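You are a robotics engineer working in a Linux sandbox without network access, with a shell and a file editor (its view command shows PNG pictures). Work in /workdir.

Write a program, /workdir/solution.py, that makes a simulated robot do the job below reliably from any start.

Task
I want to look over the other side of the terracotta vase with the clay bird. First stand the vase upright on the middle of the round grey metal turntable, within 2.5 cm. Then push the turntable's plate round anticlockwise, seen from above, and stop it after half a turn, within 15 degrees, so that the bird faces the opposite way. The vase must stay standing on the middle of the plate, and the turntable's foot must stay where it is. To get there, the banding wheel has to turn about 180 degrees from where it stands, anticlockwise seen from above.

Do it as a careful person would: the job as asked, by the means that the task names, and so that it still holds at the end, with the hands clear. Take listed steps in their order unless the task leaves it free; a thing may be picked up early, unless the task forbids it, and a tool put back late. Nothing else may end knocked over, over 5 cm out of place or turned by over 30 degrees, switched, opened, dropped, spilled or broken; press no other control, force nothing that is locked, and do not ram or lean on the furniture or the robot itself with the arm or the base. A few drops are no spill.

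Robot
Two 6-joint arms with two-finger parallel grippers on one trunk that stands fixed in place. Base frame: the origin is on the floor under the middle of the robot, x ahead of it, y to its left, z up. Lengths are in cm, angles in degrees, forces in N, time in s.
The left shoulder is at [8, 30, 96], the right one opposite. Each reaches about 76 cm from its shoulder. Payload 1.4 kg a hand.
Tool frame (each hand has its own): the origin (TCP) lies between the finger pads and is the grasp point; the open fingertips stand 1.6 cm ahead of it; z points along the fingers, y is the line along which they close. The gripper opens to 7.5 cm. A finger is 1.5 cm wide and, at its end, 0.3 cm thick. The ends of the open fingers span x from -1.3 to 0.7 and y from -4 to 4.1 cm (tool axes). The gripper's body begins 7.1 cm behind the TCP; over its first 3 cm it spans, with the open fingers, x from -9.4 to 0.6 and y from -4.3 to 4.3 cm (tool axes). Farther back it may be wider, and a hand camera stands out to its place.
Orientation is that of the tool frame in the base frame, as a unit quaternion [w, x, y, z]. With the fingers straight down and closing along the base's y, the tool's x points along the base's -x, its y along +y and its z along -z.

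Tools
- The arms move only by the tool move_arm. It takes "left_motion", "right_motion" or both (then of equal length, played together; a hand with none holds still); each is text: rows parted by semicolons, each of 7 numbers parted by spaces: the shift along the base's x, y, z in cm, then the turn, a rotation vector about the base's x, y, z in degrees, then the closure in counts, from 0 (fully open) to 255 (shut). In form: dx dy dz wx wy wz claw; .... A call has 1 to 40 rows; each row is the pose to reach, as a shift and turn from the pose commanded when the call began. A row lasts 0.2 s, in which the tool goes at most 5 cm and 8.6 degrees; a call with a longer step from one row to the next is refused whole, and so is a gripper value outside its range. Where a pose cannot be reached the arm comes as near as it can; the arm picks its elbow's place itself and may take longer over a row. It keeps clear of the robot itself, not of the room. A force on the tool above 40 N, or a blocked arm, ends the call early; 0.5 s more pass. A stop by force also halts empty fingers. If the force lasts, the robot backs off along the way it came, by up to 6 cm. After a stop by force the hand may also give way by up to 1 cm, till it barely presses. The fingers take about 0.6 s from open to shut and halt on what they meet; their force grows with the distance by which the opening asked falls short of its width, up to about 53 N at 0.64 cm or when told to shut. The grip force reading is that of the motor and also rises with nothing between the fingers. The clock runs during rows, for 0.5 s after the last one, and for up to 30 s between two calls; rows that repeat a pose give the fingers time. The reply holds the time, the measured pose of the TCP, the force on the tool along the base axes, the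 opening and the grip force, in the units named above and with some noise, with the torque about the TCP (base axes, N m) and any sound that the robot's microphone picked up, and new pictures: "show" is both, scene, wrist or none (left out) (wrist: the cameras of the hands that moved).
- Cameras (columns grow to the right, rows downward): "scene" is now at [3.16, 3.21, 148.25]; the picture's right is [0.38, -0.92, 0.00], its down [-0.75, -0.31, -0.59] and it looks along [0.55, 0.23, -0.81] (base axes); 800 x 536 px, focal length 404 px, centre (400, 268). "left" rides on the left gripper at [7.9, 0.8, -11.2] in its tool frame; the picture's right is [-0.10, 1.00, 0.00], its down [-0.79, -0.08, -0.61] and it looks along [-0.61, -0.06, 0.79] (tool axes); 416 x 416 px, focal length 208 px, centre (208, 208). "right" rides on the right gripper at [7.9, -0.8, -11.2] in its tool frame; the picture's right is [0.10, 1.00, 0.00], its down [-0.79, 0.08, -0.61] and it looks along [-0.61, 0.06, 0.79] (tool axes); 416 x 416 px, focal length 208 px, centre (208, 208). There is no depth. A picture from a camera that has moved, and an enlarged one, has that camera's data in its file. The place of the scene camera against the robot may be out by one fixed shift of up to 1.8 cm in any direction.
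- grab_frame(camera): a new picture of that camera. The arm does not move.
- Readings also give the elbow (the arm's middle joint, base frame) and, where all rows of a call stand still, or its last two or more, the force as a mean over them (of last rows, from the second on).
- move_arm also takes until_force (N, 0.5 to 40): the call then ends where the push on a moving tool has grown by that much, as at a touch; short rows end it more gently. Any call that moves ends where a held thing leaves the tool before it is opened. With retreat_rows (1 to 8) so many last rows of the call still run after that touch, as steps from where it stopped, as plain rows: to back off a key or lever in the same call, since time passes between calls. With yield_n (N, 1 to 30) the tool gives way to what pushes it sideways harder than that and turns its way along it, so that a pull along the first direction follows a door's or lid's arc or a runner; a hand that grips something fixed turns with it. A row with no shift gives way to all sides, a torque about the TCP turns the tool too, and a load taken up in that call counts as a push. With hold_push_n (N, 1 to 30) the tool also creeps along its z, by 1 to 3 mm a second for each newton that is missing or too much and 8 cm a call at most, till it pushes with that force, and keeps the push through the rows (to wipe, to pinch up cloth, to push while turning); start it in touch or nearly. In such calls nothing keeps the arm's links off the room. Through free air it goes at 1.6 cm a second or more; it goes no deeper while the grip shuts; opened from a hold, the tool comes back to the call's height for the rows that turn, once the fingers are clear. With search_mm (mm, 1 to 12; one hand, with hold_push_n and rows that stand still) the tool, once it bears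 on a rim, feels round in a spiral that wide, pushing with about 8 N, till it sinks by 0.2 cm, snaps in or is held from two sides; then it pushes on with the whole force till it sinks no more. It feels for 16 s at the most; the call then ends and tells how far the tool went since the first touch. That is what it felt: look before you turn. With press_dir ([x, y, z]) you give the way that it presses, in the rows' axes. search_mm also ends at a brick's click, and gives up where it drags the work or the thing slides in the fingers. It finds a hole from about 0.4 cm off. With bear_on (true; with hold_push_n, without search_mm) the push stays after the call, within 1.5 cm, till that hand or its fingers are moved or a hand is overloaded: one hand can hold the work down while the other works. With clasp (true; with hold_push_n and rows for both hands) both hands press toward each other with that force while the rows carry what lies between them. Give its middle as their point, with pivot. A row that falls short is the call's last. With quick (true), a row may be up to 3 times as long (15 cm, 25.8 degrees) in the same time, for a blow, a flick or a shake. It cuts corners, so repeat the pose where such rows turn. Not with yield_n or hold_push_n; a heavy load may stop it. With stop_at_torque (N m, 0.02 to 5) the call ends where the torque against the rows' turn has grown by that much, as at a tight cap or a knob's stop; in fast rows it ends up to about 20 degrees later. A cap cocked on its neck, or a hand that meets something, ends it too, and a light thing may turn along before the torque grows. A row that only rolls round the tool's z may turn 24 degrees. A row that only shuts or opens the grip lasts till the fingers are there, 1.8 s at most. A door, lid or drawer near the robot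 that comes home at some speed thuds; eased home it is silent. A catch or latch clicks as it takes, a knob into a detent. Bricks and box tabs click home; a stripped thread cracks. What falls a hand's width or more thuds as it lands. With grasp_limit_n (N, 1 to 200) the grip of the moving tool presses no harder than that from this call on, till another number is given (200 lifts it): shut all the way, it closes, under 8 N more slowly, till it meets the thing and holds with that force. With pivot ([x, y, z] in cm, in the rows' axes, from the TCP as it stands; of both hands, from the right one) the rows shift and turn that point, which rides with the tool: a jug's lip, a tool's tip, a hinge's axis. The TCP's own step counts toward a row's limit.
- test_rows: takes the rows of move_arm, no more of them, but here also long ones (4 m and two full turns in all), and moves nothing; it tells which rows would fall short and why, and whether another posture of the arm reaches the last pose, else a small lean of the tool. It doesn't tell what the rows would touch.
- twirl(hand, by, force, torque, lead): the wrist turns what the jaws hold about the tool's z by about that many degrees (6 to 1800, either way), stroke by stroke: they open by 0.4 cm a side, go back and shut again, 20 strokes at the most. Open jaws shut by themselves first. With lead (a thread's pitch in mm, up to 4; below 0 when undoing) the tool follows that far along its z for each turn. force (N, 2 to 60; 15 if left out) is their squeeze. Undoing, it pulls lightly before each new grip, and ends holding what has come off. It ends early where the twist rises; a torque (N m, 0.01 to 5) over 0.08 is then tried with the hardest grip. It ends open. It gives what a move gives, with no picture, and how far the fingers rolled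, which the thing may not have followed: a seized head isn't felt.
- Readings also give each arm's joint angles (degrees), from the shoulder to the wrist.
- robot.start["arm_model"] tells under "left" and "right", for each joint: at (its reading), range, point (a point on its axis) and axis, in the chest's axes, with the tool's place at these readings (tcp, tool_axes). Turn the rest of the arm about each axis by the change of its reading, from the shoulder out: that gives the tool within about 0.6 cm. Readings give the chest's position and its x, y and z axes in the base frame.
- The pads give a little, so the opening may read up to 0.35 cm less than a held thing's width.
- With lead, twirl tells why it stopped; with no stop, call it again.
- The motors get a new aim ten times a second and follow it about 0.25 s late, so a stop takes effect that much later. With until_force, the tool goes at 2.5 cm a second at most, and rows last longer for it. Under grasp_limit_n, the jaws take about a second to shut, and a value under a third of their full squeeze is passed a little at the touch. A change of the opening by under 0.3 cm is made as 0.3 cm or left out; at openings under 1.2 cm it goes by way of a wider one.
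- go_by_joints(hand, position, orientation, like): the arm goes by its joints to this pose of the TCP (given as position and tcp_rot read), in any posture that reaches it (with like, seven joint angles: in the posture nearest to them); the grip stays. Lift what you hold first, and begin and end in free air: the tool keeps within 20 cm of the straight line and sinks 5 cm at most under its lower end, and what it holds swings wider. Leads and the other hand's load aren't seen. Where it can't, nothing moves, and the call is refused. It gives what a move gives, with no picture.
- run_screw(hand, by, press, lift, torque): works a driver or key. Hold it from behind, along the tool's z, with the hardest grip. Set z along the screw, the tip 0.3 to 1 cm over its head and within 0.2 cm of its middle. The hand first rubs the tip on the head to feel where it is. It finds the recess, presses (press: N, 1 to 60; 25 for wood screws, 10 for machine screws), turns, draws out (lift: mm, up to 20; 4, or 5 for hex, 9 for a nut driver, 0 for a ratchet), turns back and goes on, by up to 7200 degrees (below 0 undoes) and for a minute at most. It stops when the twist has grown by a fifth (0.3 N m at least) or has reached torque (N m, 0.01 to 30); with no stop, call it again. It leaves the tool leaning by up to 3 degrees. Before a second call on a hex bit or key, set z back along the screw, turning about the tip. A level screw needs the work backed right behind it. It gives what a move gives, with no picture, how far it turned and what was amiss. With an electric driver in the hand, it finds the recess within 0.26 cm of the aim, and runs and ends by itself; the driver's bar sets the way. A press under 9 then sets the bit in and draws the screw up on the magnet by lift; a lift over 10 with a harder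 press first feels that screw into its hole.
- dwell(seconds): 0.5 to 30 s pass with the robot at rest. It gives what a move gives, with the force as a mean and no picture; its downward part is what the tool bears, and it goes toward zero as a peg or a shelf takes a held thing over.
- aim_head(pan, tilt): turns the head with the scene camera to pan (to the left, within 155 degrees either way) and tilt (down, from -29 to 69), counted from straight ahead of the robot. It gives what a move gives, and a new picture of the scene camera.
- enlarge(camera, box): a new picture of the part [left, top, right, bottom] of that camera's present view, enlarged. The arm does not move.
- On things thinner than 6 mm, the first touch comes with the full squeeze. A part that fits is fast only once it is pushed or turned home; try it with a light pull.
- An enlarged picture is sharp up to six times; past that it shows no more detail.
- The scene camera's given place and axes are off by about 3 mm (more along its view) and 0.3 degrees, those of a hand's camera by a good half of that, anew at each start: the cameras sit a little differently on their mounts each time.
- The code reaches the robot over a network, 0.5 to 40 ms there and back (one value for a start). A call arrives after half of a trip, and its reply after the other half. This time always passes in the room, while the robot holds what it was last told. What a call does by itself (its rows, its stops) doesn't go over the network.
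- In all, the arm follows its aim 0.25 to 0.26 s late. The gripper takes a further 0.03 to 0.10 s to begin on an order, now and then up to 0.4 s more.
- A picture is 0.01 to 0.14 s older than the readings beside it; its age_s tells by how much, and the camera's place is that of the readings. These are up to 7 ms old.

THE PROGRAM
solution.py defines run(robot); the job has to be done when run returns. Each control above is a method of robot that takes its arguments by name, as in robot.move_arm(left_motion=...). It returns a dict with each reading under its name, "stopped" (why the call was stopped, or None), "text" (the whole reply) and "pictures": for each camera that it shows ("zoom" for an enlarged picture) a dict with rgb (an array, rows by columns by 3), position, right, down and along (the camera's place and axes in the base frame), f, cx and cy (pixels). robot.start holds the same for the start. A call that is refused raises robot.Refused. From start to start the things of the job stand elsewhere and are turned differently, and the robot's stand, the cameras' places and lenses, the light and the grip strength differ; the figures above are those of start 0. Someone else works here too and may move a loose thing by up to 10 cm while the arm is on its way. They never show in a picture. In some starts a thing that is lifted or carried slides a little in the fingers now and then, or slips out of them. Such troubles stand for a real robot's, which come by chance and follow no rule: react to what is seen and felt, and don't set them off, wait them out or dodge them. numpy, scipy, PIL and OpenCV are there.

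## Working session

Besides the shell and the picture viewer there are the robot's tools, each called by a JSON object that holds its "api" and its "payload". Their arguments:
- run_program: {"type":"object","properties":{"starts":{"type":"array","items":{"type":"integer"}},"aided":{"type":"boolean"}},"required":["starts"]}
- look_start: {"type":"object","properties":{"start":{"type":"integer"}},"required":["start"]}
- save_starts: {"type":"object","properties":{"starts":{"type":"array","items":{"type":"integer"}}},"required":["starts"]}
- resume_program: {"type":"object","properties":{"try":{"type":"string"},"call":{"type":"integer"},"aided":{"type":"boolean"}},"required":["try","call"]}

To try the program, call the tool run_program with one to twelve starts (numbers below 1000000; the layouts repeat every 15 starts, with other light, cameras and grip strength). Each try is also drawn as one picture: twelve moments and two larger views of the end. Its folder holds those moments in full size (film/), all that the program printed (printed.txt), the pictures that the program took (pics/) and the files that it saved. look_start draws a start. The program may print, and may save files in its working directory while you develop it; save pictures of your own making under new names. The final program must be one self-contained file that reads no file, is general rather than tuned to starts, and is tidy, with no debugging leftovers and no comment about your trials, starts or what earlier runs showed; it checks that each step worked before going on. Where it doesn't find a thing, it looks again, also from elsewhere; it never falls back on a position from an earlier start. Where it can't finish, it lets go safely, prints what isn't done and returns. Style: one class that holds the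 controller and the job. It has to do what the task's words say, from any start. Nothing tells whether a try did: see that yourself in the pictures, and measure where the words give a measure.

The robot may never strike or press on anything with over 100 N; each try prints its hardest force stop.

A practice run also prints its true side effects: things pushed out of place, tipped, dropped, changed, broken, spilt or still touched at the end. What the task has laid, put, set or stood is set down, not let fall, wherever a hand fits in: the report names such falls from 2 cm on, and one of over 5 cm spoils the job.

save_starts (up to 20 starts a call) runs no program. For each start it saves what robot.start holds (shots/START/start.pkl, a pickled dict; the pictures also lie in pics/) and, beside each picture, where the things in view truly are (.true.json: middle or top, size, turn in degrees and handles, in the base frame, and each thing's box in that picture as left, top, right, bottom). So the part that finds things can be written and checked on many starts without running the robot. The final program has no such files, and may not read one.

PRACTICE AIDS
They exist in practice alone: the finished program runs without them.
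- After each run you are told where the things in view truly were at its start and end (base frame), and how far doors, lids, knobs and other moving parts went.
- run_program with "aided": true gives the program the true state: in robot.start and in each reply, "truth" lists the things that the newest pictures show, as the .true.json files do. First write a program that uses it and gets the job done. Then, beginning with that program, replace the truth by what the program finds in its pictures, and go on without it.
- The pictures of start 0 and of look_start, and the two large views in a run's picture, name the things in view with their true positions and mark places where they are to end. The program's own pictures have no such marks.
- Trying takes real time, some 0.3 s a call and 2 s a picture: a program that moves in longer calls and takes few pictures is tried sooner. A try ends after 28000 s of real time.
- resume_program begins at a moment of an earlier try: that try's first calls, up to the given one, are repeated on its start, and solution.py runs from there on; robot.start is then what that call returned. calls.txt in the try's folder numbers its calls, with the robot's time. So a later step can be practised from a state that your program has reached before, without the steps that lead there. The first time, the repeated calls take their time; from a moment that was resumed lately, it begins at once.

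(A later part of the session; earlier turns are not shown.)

```bash
cd /workdir; cat > /tmp/a.py <<'E'
import pickle,json,numpy as np
from PIL import Image
for s in range(20):
    d=pickle.load(open(f'shots/{s}/start.pkl','rb'))
    T={}
    for c in ['scene','left','right']:
        for t in json.load(open(f'shots/{s}/pics/000_{c}.true.json'))['things']:
            T.setdefault(t['name'],t)
    print(s,d['head pan, tilt'],d['left_position'],d['right_position'],d['chest position'],d['pictures']['scene']['position'],d['pictures']['scene']['f'])
    for n,t in T.items():
        if 'vase' in n or 'wheel' in n: print('    ',{k:v for k,v in t.items()})
    print('     others:',[(n,t.get('centre'),t.get('size')) for n,t in T.items() if not('vase' in n or 'wheel' in n)])
for g in range(5):
    im=Image.new('RGB',(1600,1072))
    for i in range(4):
        d=pickle.load(open(f'shots/{g*4+i}/start.pkl','rb'))
        im.paste(Image.fromarray(d['pictures']['scene']['rgb']),((i%2)*800,(i//2)*536))
    im.save(f'/tmp/m{g}.png')
E
python3 /tmp/a.py
```

```text
0 [22.5, 53.9] [30.83, 29.95, 88.44] [39.68, -30.34, 88.43] [-0.01, 0.0, 96.01] [  3.16   3.21 148.25] 403.9
     {'name': 'bird vase', 'centre': [49.1, 28.3, 84.9], 'size': [9.3, 9.5, 17.4], 'yaw': 146.0, 'tilt': 0, 'foot_top_z': [76.2, 93.6], 'box': [351, 205, 395, 283]}
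     {'name': 'banding wheel plate', 'top': [46.8, -1.1, 84.4], 'size': [12.4, 12.4], 'yaw': -51.0}
     {'name': 'banding wheel', 'centre': [46.8, -1.1, 83.8], 'handles': [[39.8, -6.8, 83.9]], 'moves': 'turns', 'axis': [0.0, 0.0, 1.0], 'pivot': [46.8, -1.1, 82.2], 'now': -0.0, 'shut_open': [0.0, 360.0], 'box': [465, 262, 565, 350]}
     {'name': 'banding wheel stand', 'centre': [46.8, -1.1, 79.1], 'size': [13.6, 13.6, 5.8], 'yaw': -51.0, 'tilt': 0, 'foot_top_z': [76.2, 82.0], 'box': [471, 323, 530, 355]}
     others: [('clay ball', [38.2, 37.7, 77.4], None), ('right table drawer', [67.3, -23.1, 67.8], None), ('small round clay cutter', [16.4, 64.4, 77.2], [4.0, 3.9, 2.0]), ('clay tub lid', [60.5, 57.9, 81.3], [11.0, 11.0, 1.0]), ('clay tub', [60.5, 57.9, 78.8], [10.2, 10.2, 5.2]), ('rolled clay beak', [68.1, 10.6, 76.9], None), ('needle tool', [78.1, -7.1, 76.7], [14.8, 1.1, 1.1]), ('round rolling board', [69.9, 12.5, 76.4], [21.9, 21.5, 0.5])]
1 [14.0, 58.4] [32.26, 54.09, 89.31] [39.64, -30.31, 88.47] [0.01, -0.0, 95.99] [  2.96   1.88 147.61] 318.2
     {'name': 'bird vase', 'centre': [55.4, 35.8, 85.2], 'size': [9.3, 9.5, 17.4], 'yaw': 166.0, 'tilt': 0, 'foot_top_z': [76.5, 93.9], 'box': [304, 164, 343, 227]}
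     {'name': 'banding wheel plate', 'top': [49.5, -1.8, 84.8], 'size': [12.4, 12.4], 'yaw': -44.0}
     {'name': 'banding wheel', 'centre': [49.5, -1.8, 84.1], 'handles': [[43.2, -8.3, 84.3]], 'moves': 'turns', 'axis': [0.0, 0.0, 1.0], 'pivot': [49.5, -1.8, 82.6], 'now': -0.0, 'shut_open': [0.0, 360.0], 'box': [424, 215, 499, 278]}
     {'name': 'banding wheel stand', 'centre': [49.5, -1.8, 79.4], 'size': [13.6, 13.6, 5.8], 'yaw': -44.0, 'tilt': 0, 'foot_top_z': [76.5, 82.3], 'box': [431, 264, 478, 285]}
     others: [('clay ball', [36.4, 35.8, 77.7], None), ('desk fan speed dial', [38.2, 75.7, 81.3], None), ('large round clay cutter', [17.4, 69.4, 77.5], [4.8, 4.7, 2.0]), ('small round clay cutter', [11.5, 59.7, 77.5], [4.0, 3.9, 2.0]), ('clay tub lid', [56.1, 58.4, 81.7], [11.0, 11.0, 1.0]), ('clay tub', [56.1, 58.4, 79.1], [10.2, 10.2, 5.2]), ('fan rotor', [39.2, 78.4, 103.0], None), ('desk fan', [40.6, 82.3, 96.5], [26.8, 22.0, 39.9]), ('right table drawer', [72.4, -21.2, 68.1], None)]
2 [17.3, 61.5] [25.38, 46.48, 103.24] [39.78, -30.23, 88.44] [-0.0, 0.0, 95.99] [  2.42   2.2  147.21] 326.3
     {'name': 'bird vase', 'centre': [50.1, 31.1, 83.8], 'size': [9.3, 9.5, 17.4], 'yaw': -58.0, 'tilt': 0, 'foot_top_z': [75.0, 92.5], 'box': [324, 160, 364, 226]}
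     {'name': 'banding wheel plate', 'top': [52.3, -0.3, 83.3], 'size': [12.4, 12.4], 'yaw': -43.0}
     {'name': 'banding wheel', 'centre': [52.3, -0.3, 82.6], 'handles': [[46.1, -6.9, 82.8]], 'moves': 'turns', 'axis': [0.0, 0.0, 1.0], 'pivot': [52.3, -0.3, 81.1], 'now': -0.0, 'shut_open': [0.0, 360.0], 'box': [431, 192, 508, 256]}
     {'name': 'banding wheel stand', 'centre': [52.3, -0.3, 77.9], 'size': [13.6, 13.6, 5.8], 'yaw': -43.0, 'tilt': 0, 'foot_top_z': [75.0, 80.8], 'box': [438, 240, 487, 263]}
     others: [('clay ball', [38.6, 37.1, 76.3], None), ('small round clay cutter', [13.4, 60.7, 76.0], [4.0, 3.9, 2.0]), ('fan rotor', [40.8, 79.7, 101.6], None), ('large round clay cutter', [19.1, 70.4, 76.0], [4.8, 4.7, 2.0]), ('desk fan speed dial', [39.9, 77.0, 79.8], None), ('clay tub lid', [58.0, 60.0, 80.2], [11.0, 11.0, 1.0]), ('right table drawer', [75.5, -19.4, 66.6], None), ('desk fan', [42.2, 83.7, 95.0], [26.8, 22.0, 39.9]), ('clay tub', [58.0, 60.0, 77.7], [10.2, 10.2, 5.2])]
3 [7.4, 48.5] [32.57, 53.78, 88.72] [39.68, -29.92, 88.41] [0.01, 0.01, 96.0] [  4.35   1.16 149.06] 326.7
     {'name': 'bird vase', 'centre': [53.6, 31.3, 85.0], 'size': [9.3, 9.5, 17.4], 'yaw': 138.0, 'tilt': 0, 'foot_top_z': [76.3, 93.7], 'box': [282, 246, 325, 309]}
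     {'name': 'banding wheel plate', 'top': [46.7, -1.4, 84.5], 'size': [12.4, 12.4], 'yaw': -46.0}
     {'name': 'banding wheel', 'centre': [46.7, -1.4, 83.8], 'handles': [[40.2, -7.7, 84.0]], 'moves': 'turns', 'axis': [0.0, 0.0, 1.0], 'pivot': [46.7, -1.4, 82.3], 'now': -0.0, 'shut_open': [0.0, 360.0], 'box': [394, 285, 473, 354]}
     {'name': 'banding wheel stand', 'centre': [46.7, -1.4, 79.2], 'size': [13.6, 13.6, 5.8], 'yaw': -46.0, 'tilt': 0, 'foot_top_z': [76.3, 82.1], 'box': [405, 343, 453, 360]}
     others: [('clay ball', [35.0, 36.6, 77.5], None), ('clay tub lid', [55.6, 58.5, 81.4], [11.0, 11.0, 1.0]), ('desk fan speed dial', [38.4, 76.4, 81.0], None), ('small round clay cutter', [11.1, 61.5, 77.3], [4.0, 3.9, 2.0]), ('large round clay cutter', [17.3, 70.9, 77.3], [4.8, 4.7, 2.0]), ('clay tub', [55.6, 58.5, 78.9], [10.2, 10.2, 5.2]), ('fan rotor', [39.5, 79.1, 102.8], None), ('desk fan', [41.0, 82.9, 96.2], [26.8, 22.0, 39.9]), ('right table drawer', [68.9, -21.7, 67.8], None), ('kingfisher sketch', [74.9, 47.9, 76.3], None)]
4 [-5.2, 51.4] [49.69, 29.77, 88.52] [39.92, -29.96, 88.47] [0.0, -0.01, 95.99] [  4.05  -0.8  148.62] 369.7
     {'name': 'bird vase', 'centre': [40.4, 24.7, 84.1], 'size': [9.3, 9.5, 17.4], 'yaw': 133.0, 'tilt': 0, 'foot_top_z': [75.3, 92.8], 'box': [218, 300, 282, 372]}
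     {'name': 'banding wheel plate', 'top': [40.6, -7.6, 83.6], 'size': [12.4, 12.4], 'yaw': -51.0}
     {'name': 'banding wheel', 'centre': [40.6, -7.6, 82.9], 'handles': [[33.6, -13.3, 83.1]], 'moves': 'turns', 'axis': [0.0, 0.0, 1.0], 'pivot': [40.6, -7.6, 81.4], 'now': -0.0, 'shut_open': [0.0, 360.0], 'box': [373, 285, 463, 367]}
     {'name': 'banding wheel stand', 'centre': [40.6, -7.6, 78.2], 'size': [13.6, 13.6, 5.8], 'yaw': -51.0, 'tilt': 0, 'foot_top_z': [75.3, 81.1], 'box': [392, 359, 438, 371]}
     others: [('clay ball', [32.1, 31.3, 76.6], None), ('clay tub lid', [54.4, 51.4, 80.5], [11.0, 11.0, 1.0]), ('clay tub', [54.4, 51.4, 78.0], [10.2, 10.2, 5.2]), ('kingfisher sketch', [72.7, 39.2, 75.4], None), ('round rolling board', [63.7, 6.0, 75.6], [21.9, 21.5, 0.5]), ('rolled clay beak', [61.9, 4.1, 76.1], None), ('long needle', [67.9, -11.8, 75.4], [7.6, 0.2, 0.2]), ('needle tool', [71.8, -13.7, 75.9], [14.8, 1.1, 1.1]), ('talc bottle cap', [73.3, -3.6, 84.7], [3.0, 3.0, 1.4]), ('ball stylus', [85.0, 13.1, 75.8], [13.1, 1.0, 1.0]), ('fine brush', [78.2, -19.5, 76.4], [18.3, 0.7, 0.7]), ('talc bottle', [73.3, -3.6, 80.2], [3.5, 3.5, 9.7])]
5 [16.6, 62.3] [49.76, 29.93, 88.53] [40.16, -30.27, 89.02] [0.01, -0.01, 95.99] [  2.33   2.06 147.1 ] 310.8
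     {'name': 'bird vase', 'centre': [38.6, 26.3, 85.3], 'size': [9.3, 9.5, 17.4], 'yaw': 46.0, 'tilt': 0, 'foot_top_z': [76.6, 94.0], 'box': [321, 197, 367, 261]}
     {'name': 'banding wheel plate', 'top': [44.6, 2.9, 84.9], 'size': [12.4, 12.4], 'yaw': -42.0}
     {'name': 'banding wheel', 'centre': [44.6, 2.9, 84.2], 'handles': [[38.6, -3.8, 84.4]], 'moves': 'turns', 'axis': [0.0, 0.0, 1.0], 'pivot': [44.6, 2.9, 82.7], 'now': -0.0, 'shut_open': [0.0, 360.0], 'box': [409, 205, 486, 272]}
     {'name': 'banding wheel stand', 'centre': [44.6, 2.9, 79.5], 'size': [13.6, 13.6, 5.8], 'yaw': -42.0, 'tilt': 0, 'foot_top_z': [76.6, 82.4], 'box': [417, 258, 463, 277]}
     others: [('round rolling board', [65.3, 20.0, 76.9], [21.9, 21.5, 0.5]), ('small clay lump', [69.0, 23.3, 77.4], None), ('clay ball', [30.2, 40.0, 77.8], None), ('talc bottle cap', [76.3, 11.9, 86.0], [3.0, 3.0, 1.4]), ('talc bottle', [76.3, 11.9, 81.5], [3.5, 3.5, 9.7]), ('kingfisher sketch', [69.1, 54.2, 76.7], None), ('clay tub lid', [49.1, 63.4, 81.8], [11.0, 11.0, 1.0]), ('clay tub', [49.1, 63.4, 79.2], [10.2, 10.2, 5.2]), ('ball stylus', [85.3, 30.2, 77.1], [13.1, 1.0, 1.0]), ('right table drawer', [68.2, -15.7, 68.2], None), ('modelling stick', [87.7, 34.7, 77.1], [14.7, 1.4, 1.0]), ('needle tool', [76.4, 1.8, 77.2], [14.8, 1.1, 1.1])]
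6 [15.4, 62.7] [30.63, 30.02, 88.48] [39.7, -29.96, 88.45] [-0.0, -0.0, 96.0] [  2.31   1.91 147.04] 329.9
     {'name': 'bird vase', 'centre': [51.2, 32.7, 85.2], 'size': [9.3, 9.5, 17.4], 'yaw': -170.0, 'tilt': 0, 'foot_top_z': [76.5, 93.9], 'box': [314, 147, 355, 215]}
     {'name': 'banding wheel plate', 'top': [46.7, -6.2, 84.7], 'size': [12.4, 12.4], 'yaw': -47.0}
     {'name': 'banding wheel', 'centre': [46.7, -6.2, 84.1], 'handles': [[40.1, -12.3, 84.2]], 'moves': 'turns', 'axis': [0.0, 0.0, 1.0], 'pivot': [46.7, -6.2, 82.5], 'now': -0.0, 'shut_open': [0.0, 360.0], 'box': [449, 201, 531, 271]}
     {'name': 'banding wheel stand', 'centre': [46.7, -6.2, 79.4], 'size': [13.6, 13.6, 5.8], 'yaw': -47.0, 'tilt': 0, 'foot_top_z': [76.5, 82.3], 'box': [455, 252, 504, 277]}
     others: [('clay ball', [35.7, 32.1, 77.7], None), ('small round clay cutter', [12.3, 57.4, 77.5], [4.0, 3.9, 2.0]), ('right table drawer', [68.5, -26.8, 68.1], None), ('clay tub lid', [56.7, 53.6, 81.6], [11.0, 11.0, 1.0]), ('clay tub', [56.7, 53.6, 79.1], [10.2, 10.2, 5.2]), ('needle tool', [78.3, -10.2, 77.0], [14.8, 1.1, 1.1])]
7 [9.3, 63.1] [39.86, 30.29, 88.59] [39.69, -30.3, 88.47] [0.01, -0.01, 96.01] [  2.42   1.15 147.  ] 306.7
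     {'name': 'bird vase', 'centre': [41.9, 19.8, 83.8], 'size': [9.3, 9.5, 17.4], 'yaw': -48.0, 'tilt': 0, 'foot_top_z': [75.1, 92.5], 'box': [333, 200, 372, 260]}
     {'name': 'banding wheel plate', 'top': [45.9, -1.8, 83.4], 'size': [12.4, 12.4], 'yaw': -41.0}
     {'name': 'banding wheel', 'centre': [45.9, -1.8, 82.7], 'handles': [[40.1, -8.7, 82.9]], 'moves': 'turns', 'axis': [0.0, 0.0, 1.0], 'pivot': [45.9, -1.8, 81.2], 'now': -0.0, 'shut_open': [0.0, 360.0], 'box': [405, 204, 478, 267]}
     {'name': 'banding wheel stand', 'centre': [45.9, -1.8, 78.0], 'size': [13.6, 13.6, 5.8], 'yaw': -41.0, 'tilt': 0, 'foot_top_z': [75.1, 80.9], 'box': [414, 256, 456, 272]}
     others: [('clay ball', [30.7, 34.9, 76.3], None), ('clay tub lid', [49.1, 58.7, 80.3], [11.0, 11.0, 1.0]), ('clay tub', [49.1, 58.7, 77.7], [10.2, 10.2, 5.2]), ('round rolling board', [66.3, 15.6, 75.4], [21.9, 21.5, 0.5]), ('kingfisher sketch', [69.3, 49.9, 75.2], None), ('right table drawer', [70.0, -19.9, 66.7], None), ('talc bottle cap', [77.4, 7.8, 84.5], [3.0, 3.0, 1.4]), ('talc bottle', [77.4, 7.8, 80.0], [3.5, 3.5, 9.7])]
8 [9.0, 45.5] [39.82, 30.05, 88.5] [39.76, -30.04, 88.44] [-0.01, -0.0, 96.01] [  4.65   1.46 149.55] 346.0
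     {'name': 'bird vase', 'centre': [49.0, 20.0, 85.6], 'size': [9.3, 9.5, 17.4], 'yaw': 121.0, 'tilt': 0, 'foot_top_z': [76.9, 94.3], 'box': [327, 285, 369, 354]}
     {'name': 'banding wheel plate', 'top': [49.3, -1.7, 85.2], 'size': [12.4, 12.4], 'yaw': -43.0}
     {'name': 'banding wheel', 'centre': [49.3, -1.7, 84.5], 'handles': [[43.2, -8.2, 84.7]], 'moves': 'turns', 'axis': [0.0, 0.0, 1.0], 'pivot': [49.3, -1.7, 83.0], 'now': -0.0, 'shut_open': [0.0, 360.0], 'box': [405, 299, 489, 372]}
     {'name': 'banding wheel stand', 'centre': [49.3, -1.7, 79.8], 'size': [13.6, 13.6, 5.8], 'yaw': -43.0, 'tilt': 0, 'foot_top_z': [76.9, 82.7], 'box': [415, 357, 468, 379]}
     others: [('clay ball', [35.9, 35.8, 78.1], None), ('clay tub lid', [55.4, 58.6, 82.1], [11.0, 11.0, 1.0]), ('clay tub', [55.4, 58.6, 79.5], [10.2, 10.2, 5.2]), ('round rolling board', [70.5, 14.8, 77.2], [21.9, 21.5, 0.5]), ('right table drawer', [72.5, -20.9, 68.5], None), ('kingfisher sketch', [75.1, 48.9, 77.0], None), ('small round clay cutter', [10.8, 59.4, 77.9], [4.0, 3.9, 2.0])]
9 [0.7, 56.4] [39.84, 29.96, 88.52] [39.77, -29.92, 88.35] [0.0, 0.0, 96.0] [3.4600e+00 9.0000e-02 1.4789e+02] 356.3
     {'name': 'bird vase', 'centre': [60.4, 24.1, 84.6], 'size': [9.3, 9.5, 17.4], 'yaw': 93.0, 'tilt': 0, 'foot_top_z': [75.9, 93.3], 'box': [274, 180, 321, 249]}
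     {'name': 'banding wheel plate', 'top': [51.9, -8.1, 84.1], 'size': [12.4, 12.4], 'yaw': -51.0}
     {'name': 'banding wheel', 'centre': [51.9, -8.1, 83.4], 'handles': [[44.9, -13.8, 83.6]], 'moves': 'turns', 'axis': [0.0, 0.0, 1.0], 'pivot': [51.9, -8.1, 81.9], 'now': -0.0, 'shut_open': [0.0, 360.0], 'box': [398, 217, 479, 284]}
     {'name': 'banding wheel stand', 'centre': [51.9, -8.1, 78.8], 'size': [13.6, 13.6, 5.8], 'yaw': -51.0, 'tilt': 0, 'foot_top_z': [75.9, 81.7], 'box': [407, 271, 461, 292]}
     others: [('clay ball', [43.4, 30.8, 77.1], None), ('clay tub lid', [65.7, 50.9, 81.0], [11.0, 11.0, 1.0]), ('clay tub', [65.7, 50.9, 78.5], [10.2, 10.2, 5.2]), ('large round clay cutter', [28.5, 66.4, 76.9], [4.8, 4.7, 2.0]), ('round rolling board', [75.0, 5.5, 76.1], [21.9, 21.5, 0.5])]
10 [-6.8, 51.9] [39.8, 30.32, 88.55] [39.68, -30.25, 88.42] [0.0, -0.0, 95.98] [  3.97  -1.02 148.55] 335.1
     {'name': 'bird vase', 'centre': [42.5, 17.1, 84.7], 'size': [9.3, 9.5, 17.4], 'yaw': 14.0, 'tilt': 0, 'foot_top_z': [76.0, 93.4], 'box': [270, 280, 324, 346]}
     {'name': 'banding wheel plate', 'top': [46.4, -1.3, 84.2], 'size': [12.4, 12.4], 'yaw': -44.0}
     {'name': 'banding wheel', 'centre': [46.4, -1.3, 83.5], 'handles': [[40.2, -7.8, 83.7]], 'moves': 'turns', 'axis': [0.0, 0.0, 1.0], 'pivot': [46.4, -1.3, 82.0], 'now': -0.0, 'shut_open': [0.0, 360.0], 'box': [343, 262, 422, 330]}
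     {'name': 'banding wheel stand', 'centre': [46.4, -1.3, 78.9], 'size': [13.6, 13.6, 5.8], 'yaw': -44.0, 'tilt': 0, 'foot_top_z': [76.0, 81.8], 'box': [360, 321, 409, 336]}
     others: [('clay ball', [33.2, 36.2, 77.2], None), ('clay tub lid', [52.8, 59.0, 81.1], [11.0, 11.0, 1.0]), ('clay tub', [52.8, 59.0, 78.6], [10.2, 10.2, 5.2]), ('round rolling board', [67.6, 15.0, 76.2], [21.9, 21.5, 0.5]), ('right table drawer', [69.4, -20.6, 67.5], None), ('kingfisher sketch', [72.5, 49.1, 76.0], None), ('small round clay cutter', [8.3, 60.1, 77.0], [4.0, 3.9, 2.0])]
11 [12.0, 57.5] [39.67, 29.91, 88.55] [39.79, -29.87, 88.47] [-0.02, -0.0, 96.0] [  3.13   1.64 147.73] 305.0
     {'name': 'bird vase', 'centre': [53.4, 15.2, 85.7], 'size': [9.3, 9.5, 17.4], 'yaw': -61.0, 'tilt': 0, 'foot_top_z': [77.0, 94.4], 'box': [368, 192, 401, 253]}
     {'name': 'banding wheel plate', 'top': [42.9, -10.1, 85.2], 'size': [12.4, 12.4], 'yaw': -51.0}
     {'name': 'banding wheel', 'centre': [42.9, -10.1, 84.6], 'handles': [[35.9, -15.8, 84.7]], 'moves': 'turns', 'axis': [0.0, 0.0, 1.0], 'pivot': [42.9, -10.1, 83.0], 'now': -0.0, 'shut_open': [0.0, 360.0], 'box': [440, 246, 517, 314]}
     {'name': 'banding wheel stand', 'centre': [42.9, -10.1, 79.9], 'size': [13.6, 13.6, 5.8], 'yaw': -51.0, 'tilt': 0, 'foot_top_z': [77.0, 82.8], 'box': [446, 295, 489, 317]}
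     others: [('clay ball', [34.6, 28.8, 78.2], None), ('clay tub lid', [57.0, 48.8, 82.1], [11.0, 11.0, 1.0]), ('clay tub', [57.0, 48.8, 79.6], [10.2, 10.2, 5.2]), ('right table drawer', [63.3, -32.2, 68.6], None), ('needle tool', [74.2, -16.3, 77.5], [14.8, 1.1, 1.1]), ('kingfisher sketch', [75.2, 36.6, 77.0], None), ('small round clay cutter', [12.9, 55.6, 78.0], [4.0, 3.9, 2.0]), ('round rolling board', [66.1, 3.4, 77.2], [21.9, 21.5, 0.5]), ('rolled clay beak', [64.3, 1.5, 77.7], None), ('large round clay cutter', [19.9, 64.5, 78.0], [4.8, 4.7, 2.0]), ('fine brush', [80.5, -22.2, 78.1], [18.3, 0.7, 0.7]), ('talc bottle cap', [75.7, -6.3, 86.3], [3.0, 3.0, 1.4])]
12 [22.9, 46.0] [25.46, 46.91, 103.1] [39.88, -30.06, 88.44] [0.01, 0.01, 96.01] [  3.97   3.62 149.48] 317.5
     {'name': 'bird vase', 'centre': [49.1, 27.7, 83.7], 'size': [9.3, 9.5, 17.4], 'yaw': 23.0, 'tilt': 0, 'foot_top_z': [75.0, 92.4], 'box': [360, 268, 397, 328]}
     {'name': 'banding wheel plate', 'top': [50.1, 1.6, 83.3], 'size': [12.4, 12.4], 'yaw': -44.0}
     {'name': 'banding wheel', 'centre': [50.1, 1.6, 82.6], 'handles': [[43.9, -4.9, 82.8]], 'moves': 'turns', 'axis': [0.0, 0.0, 1.0], 'pivot': [50.1, 1.6, 81.1], 'now': -0.0, 'shut_open': [0.0, 360.0], 'box': [441, 302, 518, 369]}
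     {'name': 'banding wheel stand', 'centre': [50.1, 1.6, 77.9], 'size': [13.6, 13.6, 5.8], 'yaw': -44.0, 'tilt': 0, 'foot_top_z': [75.0, 80.8], 'box': [447, 350, 493, 374]}
     others: [('clay ball', [37.1, 39.2, 76.2], None), ('small round clay cutter', [12.3, 63.2, 76.0], [4.0, 3.9, 2.0]), ('fan rotor', [40.0, 81.8, 101.5], None), ('large round clay cutter', [18.1, 72.8, 76.0], [4.8, 4.7, 2.0]), ('clay tub lid', [56.9, 61.8, 80.2], [11.0, 11.0, 1.0]), ('right table drawer', [73.0, -17.9, 66.6], None), ('desk fan speed dial', [39.0, 79.1, 79.8], None), ('clay tub', [56.9, 61.8, 77.6], [10.2, 10.2, 5.2])]
13 [-2.6, 55.7] [32.46, 53.85, 88.9] [39.81, -29.93, 88.43] [-0.01, 0.01, 96.01] [  3.55  -0.37 147.99] 378.3
     {'name': 'bird vase', 'centre': [57.3, 34.4, 85.0], 'size': [9.3, 9.5, 17.4], 'yaw': 97.0, 'tilt': 0, 'foot_top_z': [76.3, 93.7], 'box': [190, 199, 254, 273]}
     {'name': 'banding wheel plate', 'top': [46.1, -2.0, 84.5], 'size': [12.4, 12.4], 'yaw': -46.0}
     {'name': 'banding wheel', 'centre': [46.1, -2.0, 83.9], 'handles': [[39.6, -8.2, 84.0]], 'moves': 'turns', 'axis': [0.0, 0.0, 1.0], 'pivot': [46.1, -2.0, 82.3], 'now': -0.0, 'shut_open': [0.0, 360.0], 'box': [353, 240, 445, 318]}
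     {'name': 'banding wheel stand', 'centre': [46.1, -2.0, 79.2], 'size': [13.6, 13.6, 5.8], 'yaw': -46.0, 'tilt': 0, 'foot_top_z': [76.3, 82.1], 'box': [371, 310, 427, 325]}
     others: [('clay ball', [34.6, 36.1, 77.5], None), ('desk fan speed dial', [38.2, 75.9, 81.0], None), ('clay tub lid', [55.3, 57.9, 81.4], [11.0, 11.0, 1.0]), ('small round clay cutter', [10.8, 61.1, 77.3], [4.0, 3.9, 2.0]), ('clay tub', [55.3, 57.9, 78.9], [10.2, 10.2, 5.2]), ('desk fan', [40.9, 82.4, 96.2], [26.8, 22.0, 39.9]), ('right table drawer', [68.2, -22.4, 67.9], None), ('needle tool', [77.7, -5.6, 76.8], [14.8, 1.1, 1.1]), ('kingfisher sketch', [74.5, 47.2, 76.3], None)]
14 [5.3, 55.7] [39.72, 29.88, 88.48] [39.67, -30.29, 88.44] [0.0, -0.0, 96.02] [  3.51   0.74 147.98] 349.8
     {'name': 'bird vase', 'centre': [61.6, 32.5, 84.3], 'size': [9.3, 9.5, 17.4], 'yaw': 174.0, 'tilt': 0, 'foot_top_z': [75.6, 93.0], 'box': [274, 176, 317, 243]}
     {'name': 'banding wheel plate', 'top': [47.9, -3.5, 83.8], 'size': [12.4, 12.4], 'yaw': -51.0}
     {'name': 'banding wheel', 'centre': [47.9, -3.5, 83.2], 'handles': [[40.9, -9.2, 83.3]], 'moves': 'turns', 'axis': [0.0, 0.0, 1.0], 'pivot': [47.9, -3.5, 81.6], 'now': -0.0, 'shut_open': [0.0, 360.0], 'box': [399, 237, 481, 307]}
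     {'name': 'banding wheel stand', 'centre': [47.9, -3.5, 78.5], 'size': [13.6, 13.6, 5.8], 'yaw': -51.0, 'tilt': 0, 'foot_top_z': [75.6, 81.4], 'box': [409, 295, 460, 314]}
     others: [('clay ball', [39.6, 35.4, 76.8], None), ('clay tub lid', [62.0, 55.4, 80.7], [11.0, 11.0, 1.0]), ('clay tub', [62.0, 55.4, 78.2], [10.2, 10.2, 5.2]), ('right table drawer', [68.2, -25.7, 67.2], None), ('rolled clay beak', [69.3, 8.1, 76.3], None), ('round rolling board', [71.1, 9.9, 75.8], [21.9, 21.5, 0.5]), ('small round clay cutter', [18.0, 62.3, 76.6], [4.0, 3.9, 2.0]), ('needle tool', [79.1, -9.8, 76.1], [14.8, 1.1, 1.1]), ('kingfisher sketch', [80.3, 43.1, 75.6], None)]
15 [14.1, 62.3] [30.86, 30.25, 88.48] [39.68, -30.36, 88.43] [0.01, 0.01, 96.0] [  2.42   1.77 147.1 ] 411.2
     {'name': 'bird vase', 'centre': [49.1, 28.3, 84.5], 'size': [9.3, 9.5, 17.4], 'yaw': 146.0, 'tilt': 0, 'foot_top_z': [75.8, 93.2], 'box': [298, 135, 350, 219]}
     {'name': 'banding wheel plate', 'top': [46.8, -1.1, 84.0], 'size': [12.4, 12.4], 'yaw': -51.0}
     {'name': 'banding wheel', 'centre': [46.8, -1.1, 83.4], 'handles': [[39.8, -6.8, 83.5]], 'moves': 'turns', 'axis': [0.0, 0.0, 1.0], 'pivot': [46.8, -1.1, 81.8], 'now': -0.0, 'shut_open': [0.0, 360.0], 'box': [423, 181, 522, 265]}
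     {'name': 'banding wheel stand', 'centre': [46.8, -1.1, 78.7], 'size': [13.6, 13.6, 5.8], 'yaw': -51.0, 'tilt': 0, 'foot_top_z': [75.8, 81.6], 'box': [433, 247, 494, 273]}
     others: [('clay ball', [38.2, 37.7, 77.0], None), ('right table drawer', [67.3, -23.1, 67.4], None), ('small round clay cutter', [16.4, 64.4, 76.8], [4.0, 3.9, 2.0]), ('clay tub lid', [60.5, 57.9, 80.9], [11.0, 11.0, 1.0]), ('clay tub', [60.5, 57.9, 78.4], [10.2, 10.2, 5.2]), ('rolled clay beak', [68.1, 10.6, 76.5], None), ('needle tool', [78.1, -7.1, 76.3], [14.8, 1.1, 1.1]), ('round rolling board', [69.9, 12.5, 76.0], [21.9, 21.5, 0.5])]
16 [9.2, 50.0] [32.29, 54.02, 89.26] [39.68, -30.32, 88.43] [-0.01, 0.0, 96.0] [  4.14   1.42 148.83] 308.4
     {'name': 'bird vase', 'centre': [55.4, 35.8, 84.9], 'size': [9.3, 9.5, 17.4], 'yaw': 166.0, 'tilt': 0, 'foot_top_z': [76.1, 93.6], 'box': [288, 232, 328, 290]}
     {'name': 'banding wheel plate', 'top': [49.5, -1.8, 84.4], 'size': [12.4, 12.4], 'yaw': -44.0}
     {'name': 'banding wheel', 'centre': [49.5, -1.8, 83.7], 'handles': [[43.2, -8.3, 83.9]], 'moves': 'turns', 'axis': [0.0, 0.0, 1.0], 'pivot': [49.5, -1.8, 82.2], 'now': -0.0, 'shut_open': [0.0, 360.0], 'box': [407, 271, 479, 333]}
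     {'name': 'banding wheel stand', 'centre': [49.5, -1.8, 79.0], 'size': [13.6, 13.6, 5.8], 'yaw': -44.0, 'tilt': 0, 'foot_top_z': [76.1, 81.9], 'box': [416, 321, 461, 338]}
     others: [('clay ball', [36.4, 35.8, 77.4], None), ('desk fan speed dial', [38.2, 75.7, 80.9], None), ('large round clay cutter', [17.4, 69.4, 77.1], [4.8, 4.7, 2.0]), ('small round clay cutter', [11.5, 59.7, 77.1], [4.0, 3.9, 2.0]), ('clay tub lid', [56.1, 58.4, 81.3], [11.0, 11.0, 1.0]), ('clay tub', [56.1, 58.4, 78.8], [10.2, 10.2, 5.2]), ('fan rotor', [39.2, 78.4, 102.7], None), ('desk fan', [40.6, 82.3, 96.1], [26.8, 22.0, 39.9]), ('right table drawer', [72.4, -21.2, 67.7], None)]
17 [14.0, 64.7] [32.31, 54.05, 89.18] [39.79, -30.24, 88.43] [0.01, -0.0, 95.98] [  2.07   1.66 146.8 ] 308.2
     {'name': 'bird vase', 'centre': [50.1, 31.1, 83.8], 'size': [9.3, 9.5, 17.4], 'yaw': -58.0, 'tilt': 0, 'foot_top_z': [75.1, 92.5], 'box': [312, 148, 353, 212]}
     {'name': 'banding wheel plate', 'top': [52.3, -0.3, 83.3], 'size': [12.4, 12.4], 'yaw': -43.0}
     {'name': 'banding wheel', 'centre': [52.3, -0.3, 82.7], 'handles': [[46.1, -6.9, 82.8]], 'moves': 'turns', 'axis': [0.0, 0.0, 1.0], 'pivot': [52.3, -0.3, 81.1], 'now': -0.0, 'shut_open': [0.0, 360.0], 'box': [418, 174, 491, 235]}
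     {'name': 'banding wheel stand', 'centre': [52.3, -0.3, 78.0], 'size': [13.6, 13.6, 5.8], 'yaw': -43.0, 'tilt': 0, 'foot_top_z': [75.1, 80.9], 'box': [425, 221, 472, 242]}
     others: [('clay ball', [38.6, 37.1, 76.3], None), ('small round clay cutter', [13.4, 60.7, 76.1], [4.0, 3.9, 2.0]), ('desk fan speed dial', [39.9, 77.0, 79.8], None), ('clay tub lid', [58.0, 60.0, 80.2], [11.0, 11.0, 1.0]), ('clay tub', [58.0, 60.0, 77.7], [10.2, 10.2, 5.2]), ('fan rotor', [40.8, 79.7, 101.6], None), ('desk fan', [42.2, 83.7, 95.0], [26.8, 22.0, 39.9]), ('right table drawer', [75.5, -19.4, 66.7], None)]
18 [0.6, 62.4] [32.53, 53.78, 88.77] [39.66, -30.28, 88.46] [-0.0, 0.01, 95.98] [2.620e+00 7.000e-02 1.471e+02] 389.8
     {'name': 'bird vase', 'centre': [53.6, 31.3, 85.6], 'size': [9.3, 9.5, 17.4], 'yaw': 138.0, 'tilt': 0, 'foot_top_z': [76.9, 94.3], 'box': [218, 145, 281, 225]}
     {'name': 'banding wheel plate', 'top': [46.7, -1.4, 85.1], 'size': [12.4, 12.4], 'yaw': -46.0}
     {'name': 'banding wheel', 'centre': [46.7, -1.4, 84.5], 'handles': [[40.2, -7.7, 84.6]], 'moves': 'turns', 'axis': [0.0, 0.0, 1.0], 'pivot': [46.7, -1.4, 82.9], 'now': -0.0, 'shut_open': [0.0, 360.0], 'box': [367, 180, 460, 259]}
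     {'name': 'banding wheel stand', 'centre': [46.7, -1.4, 79.8], 'size': [13.6, 13.6, 5.8], 'yaw': -46.0, 'tilt': 0, 'foot_top_z': [76.9, 82.7], 'box': [383, 249, 441, 267]}
     others: [('clay ball', [35.0, 36.6, 78.1], None), ('clay tub lid', [55.6, 58.5, 82.0], [11.0, 11.0, 1.0]), ('desk fan speed dial', [38.4, 76.4, 81.6], None), ('small round clay cutter', [11.1, 61.5, 77.9], [4.0, 3.9, 2.0]), ('large round clay cutter', [17.3, 70.9, 77.9], [4.8, 4.7, 2.0]), ('clay tub', [55.6, 58.5, 79.5], [10.2, 10.2, 5.2]), ('desk fan', [41.0, 82.9, 96.8], [26.8, 22.0, 39.9]), ('right table drawer', [68.9, -21.7, 68.5], None), ('kingfisher sketch', [74.9, 47.9, 76.9], None)]
19 [-4.3, 54.9] [49.71, 29.73, 88.62] [39.91, -30.3, 88.48] [0.02, 0.02, 96.0] [  3.64  -0.62 148.1 ] 411.8
     {'name': 'bird vase', 'centre': [40.4, 24.7, 85.3], 'size': [9.3, 9.5, 17.4], 'yaw': 133.0, 'tilt': 0, 'foot_top_z': [76.6, 94.0], 'box': [190, 271, 264, 353]}
     {'name': 'banding wheel plate', 'top': [40.6, -7.6, 84.8], 'size': [12.4, 12.4], 'yaw': -51.0}
     {'name': 'banding wheel', 'centre': [40.6, -7.6, 84.1], 'handles': [[33.6, -13.3, 84.3]], 'moves': 'turns', 'axis': [0.0, 0.0, 1.0], 'pivot': [40.6, -7.6, 82.6], 'now': -0.0, 'shut_open': [0.0, 360.0], 'box': [366, 259, 468, 350]}
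     {'name': 'banding wheel stand', 'centre': [40.6, -7.6, 79.5], 'size': [13.6, 13.6, 5.8], 'yaw': -51.0, 'tilt': 0, 'foot_top_z': [76.6, 82.4], 'box': [386, 340, 441, 355]}
     others: [('clay ball', [32.1, 31.3, 77.8], None), ('clay tub lid', [54.4, 51.4, 81.7], [11.0, 11.0, 1.0]), ('clay tub', [54.4, 51.4, 79.2], [10.2, 10.2, 5.2]), ('kingfisher sketch', [72.7, 39.2, 76.6], None), ('round rolling board', [63.7, 6.0, 76.8], [21.9, 21.5, 0.5]), ('rolled clay beak', [61.9, 4.1, 77.3], None), ('needle tool', [71.8, -13.7, 77.1], [14.8, 1.1, 1.1]), ('ball stylus', [85.0, 13.1, 77.0], [13.1, 1.0, 1.0]), ('talc bottle cap', [73.3, -3.6, 85.9], [3.0, 3.0, 1.4]), ('fine brush', [78.2, -19.5, 77.6], [18.3, 0.7, 0.7]), ('talc bottle', [73.3, -3.6, 81.4], [3.5, 3.5, 9.7]), ('modelling stick', [88.1, 17.1, 77.0], [14.7, 1.4, 1.0])]
```

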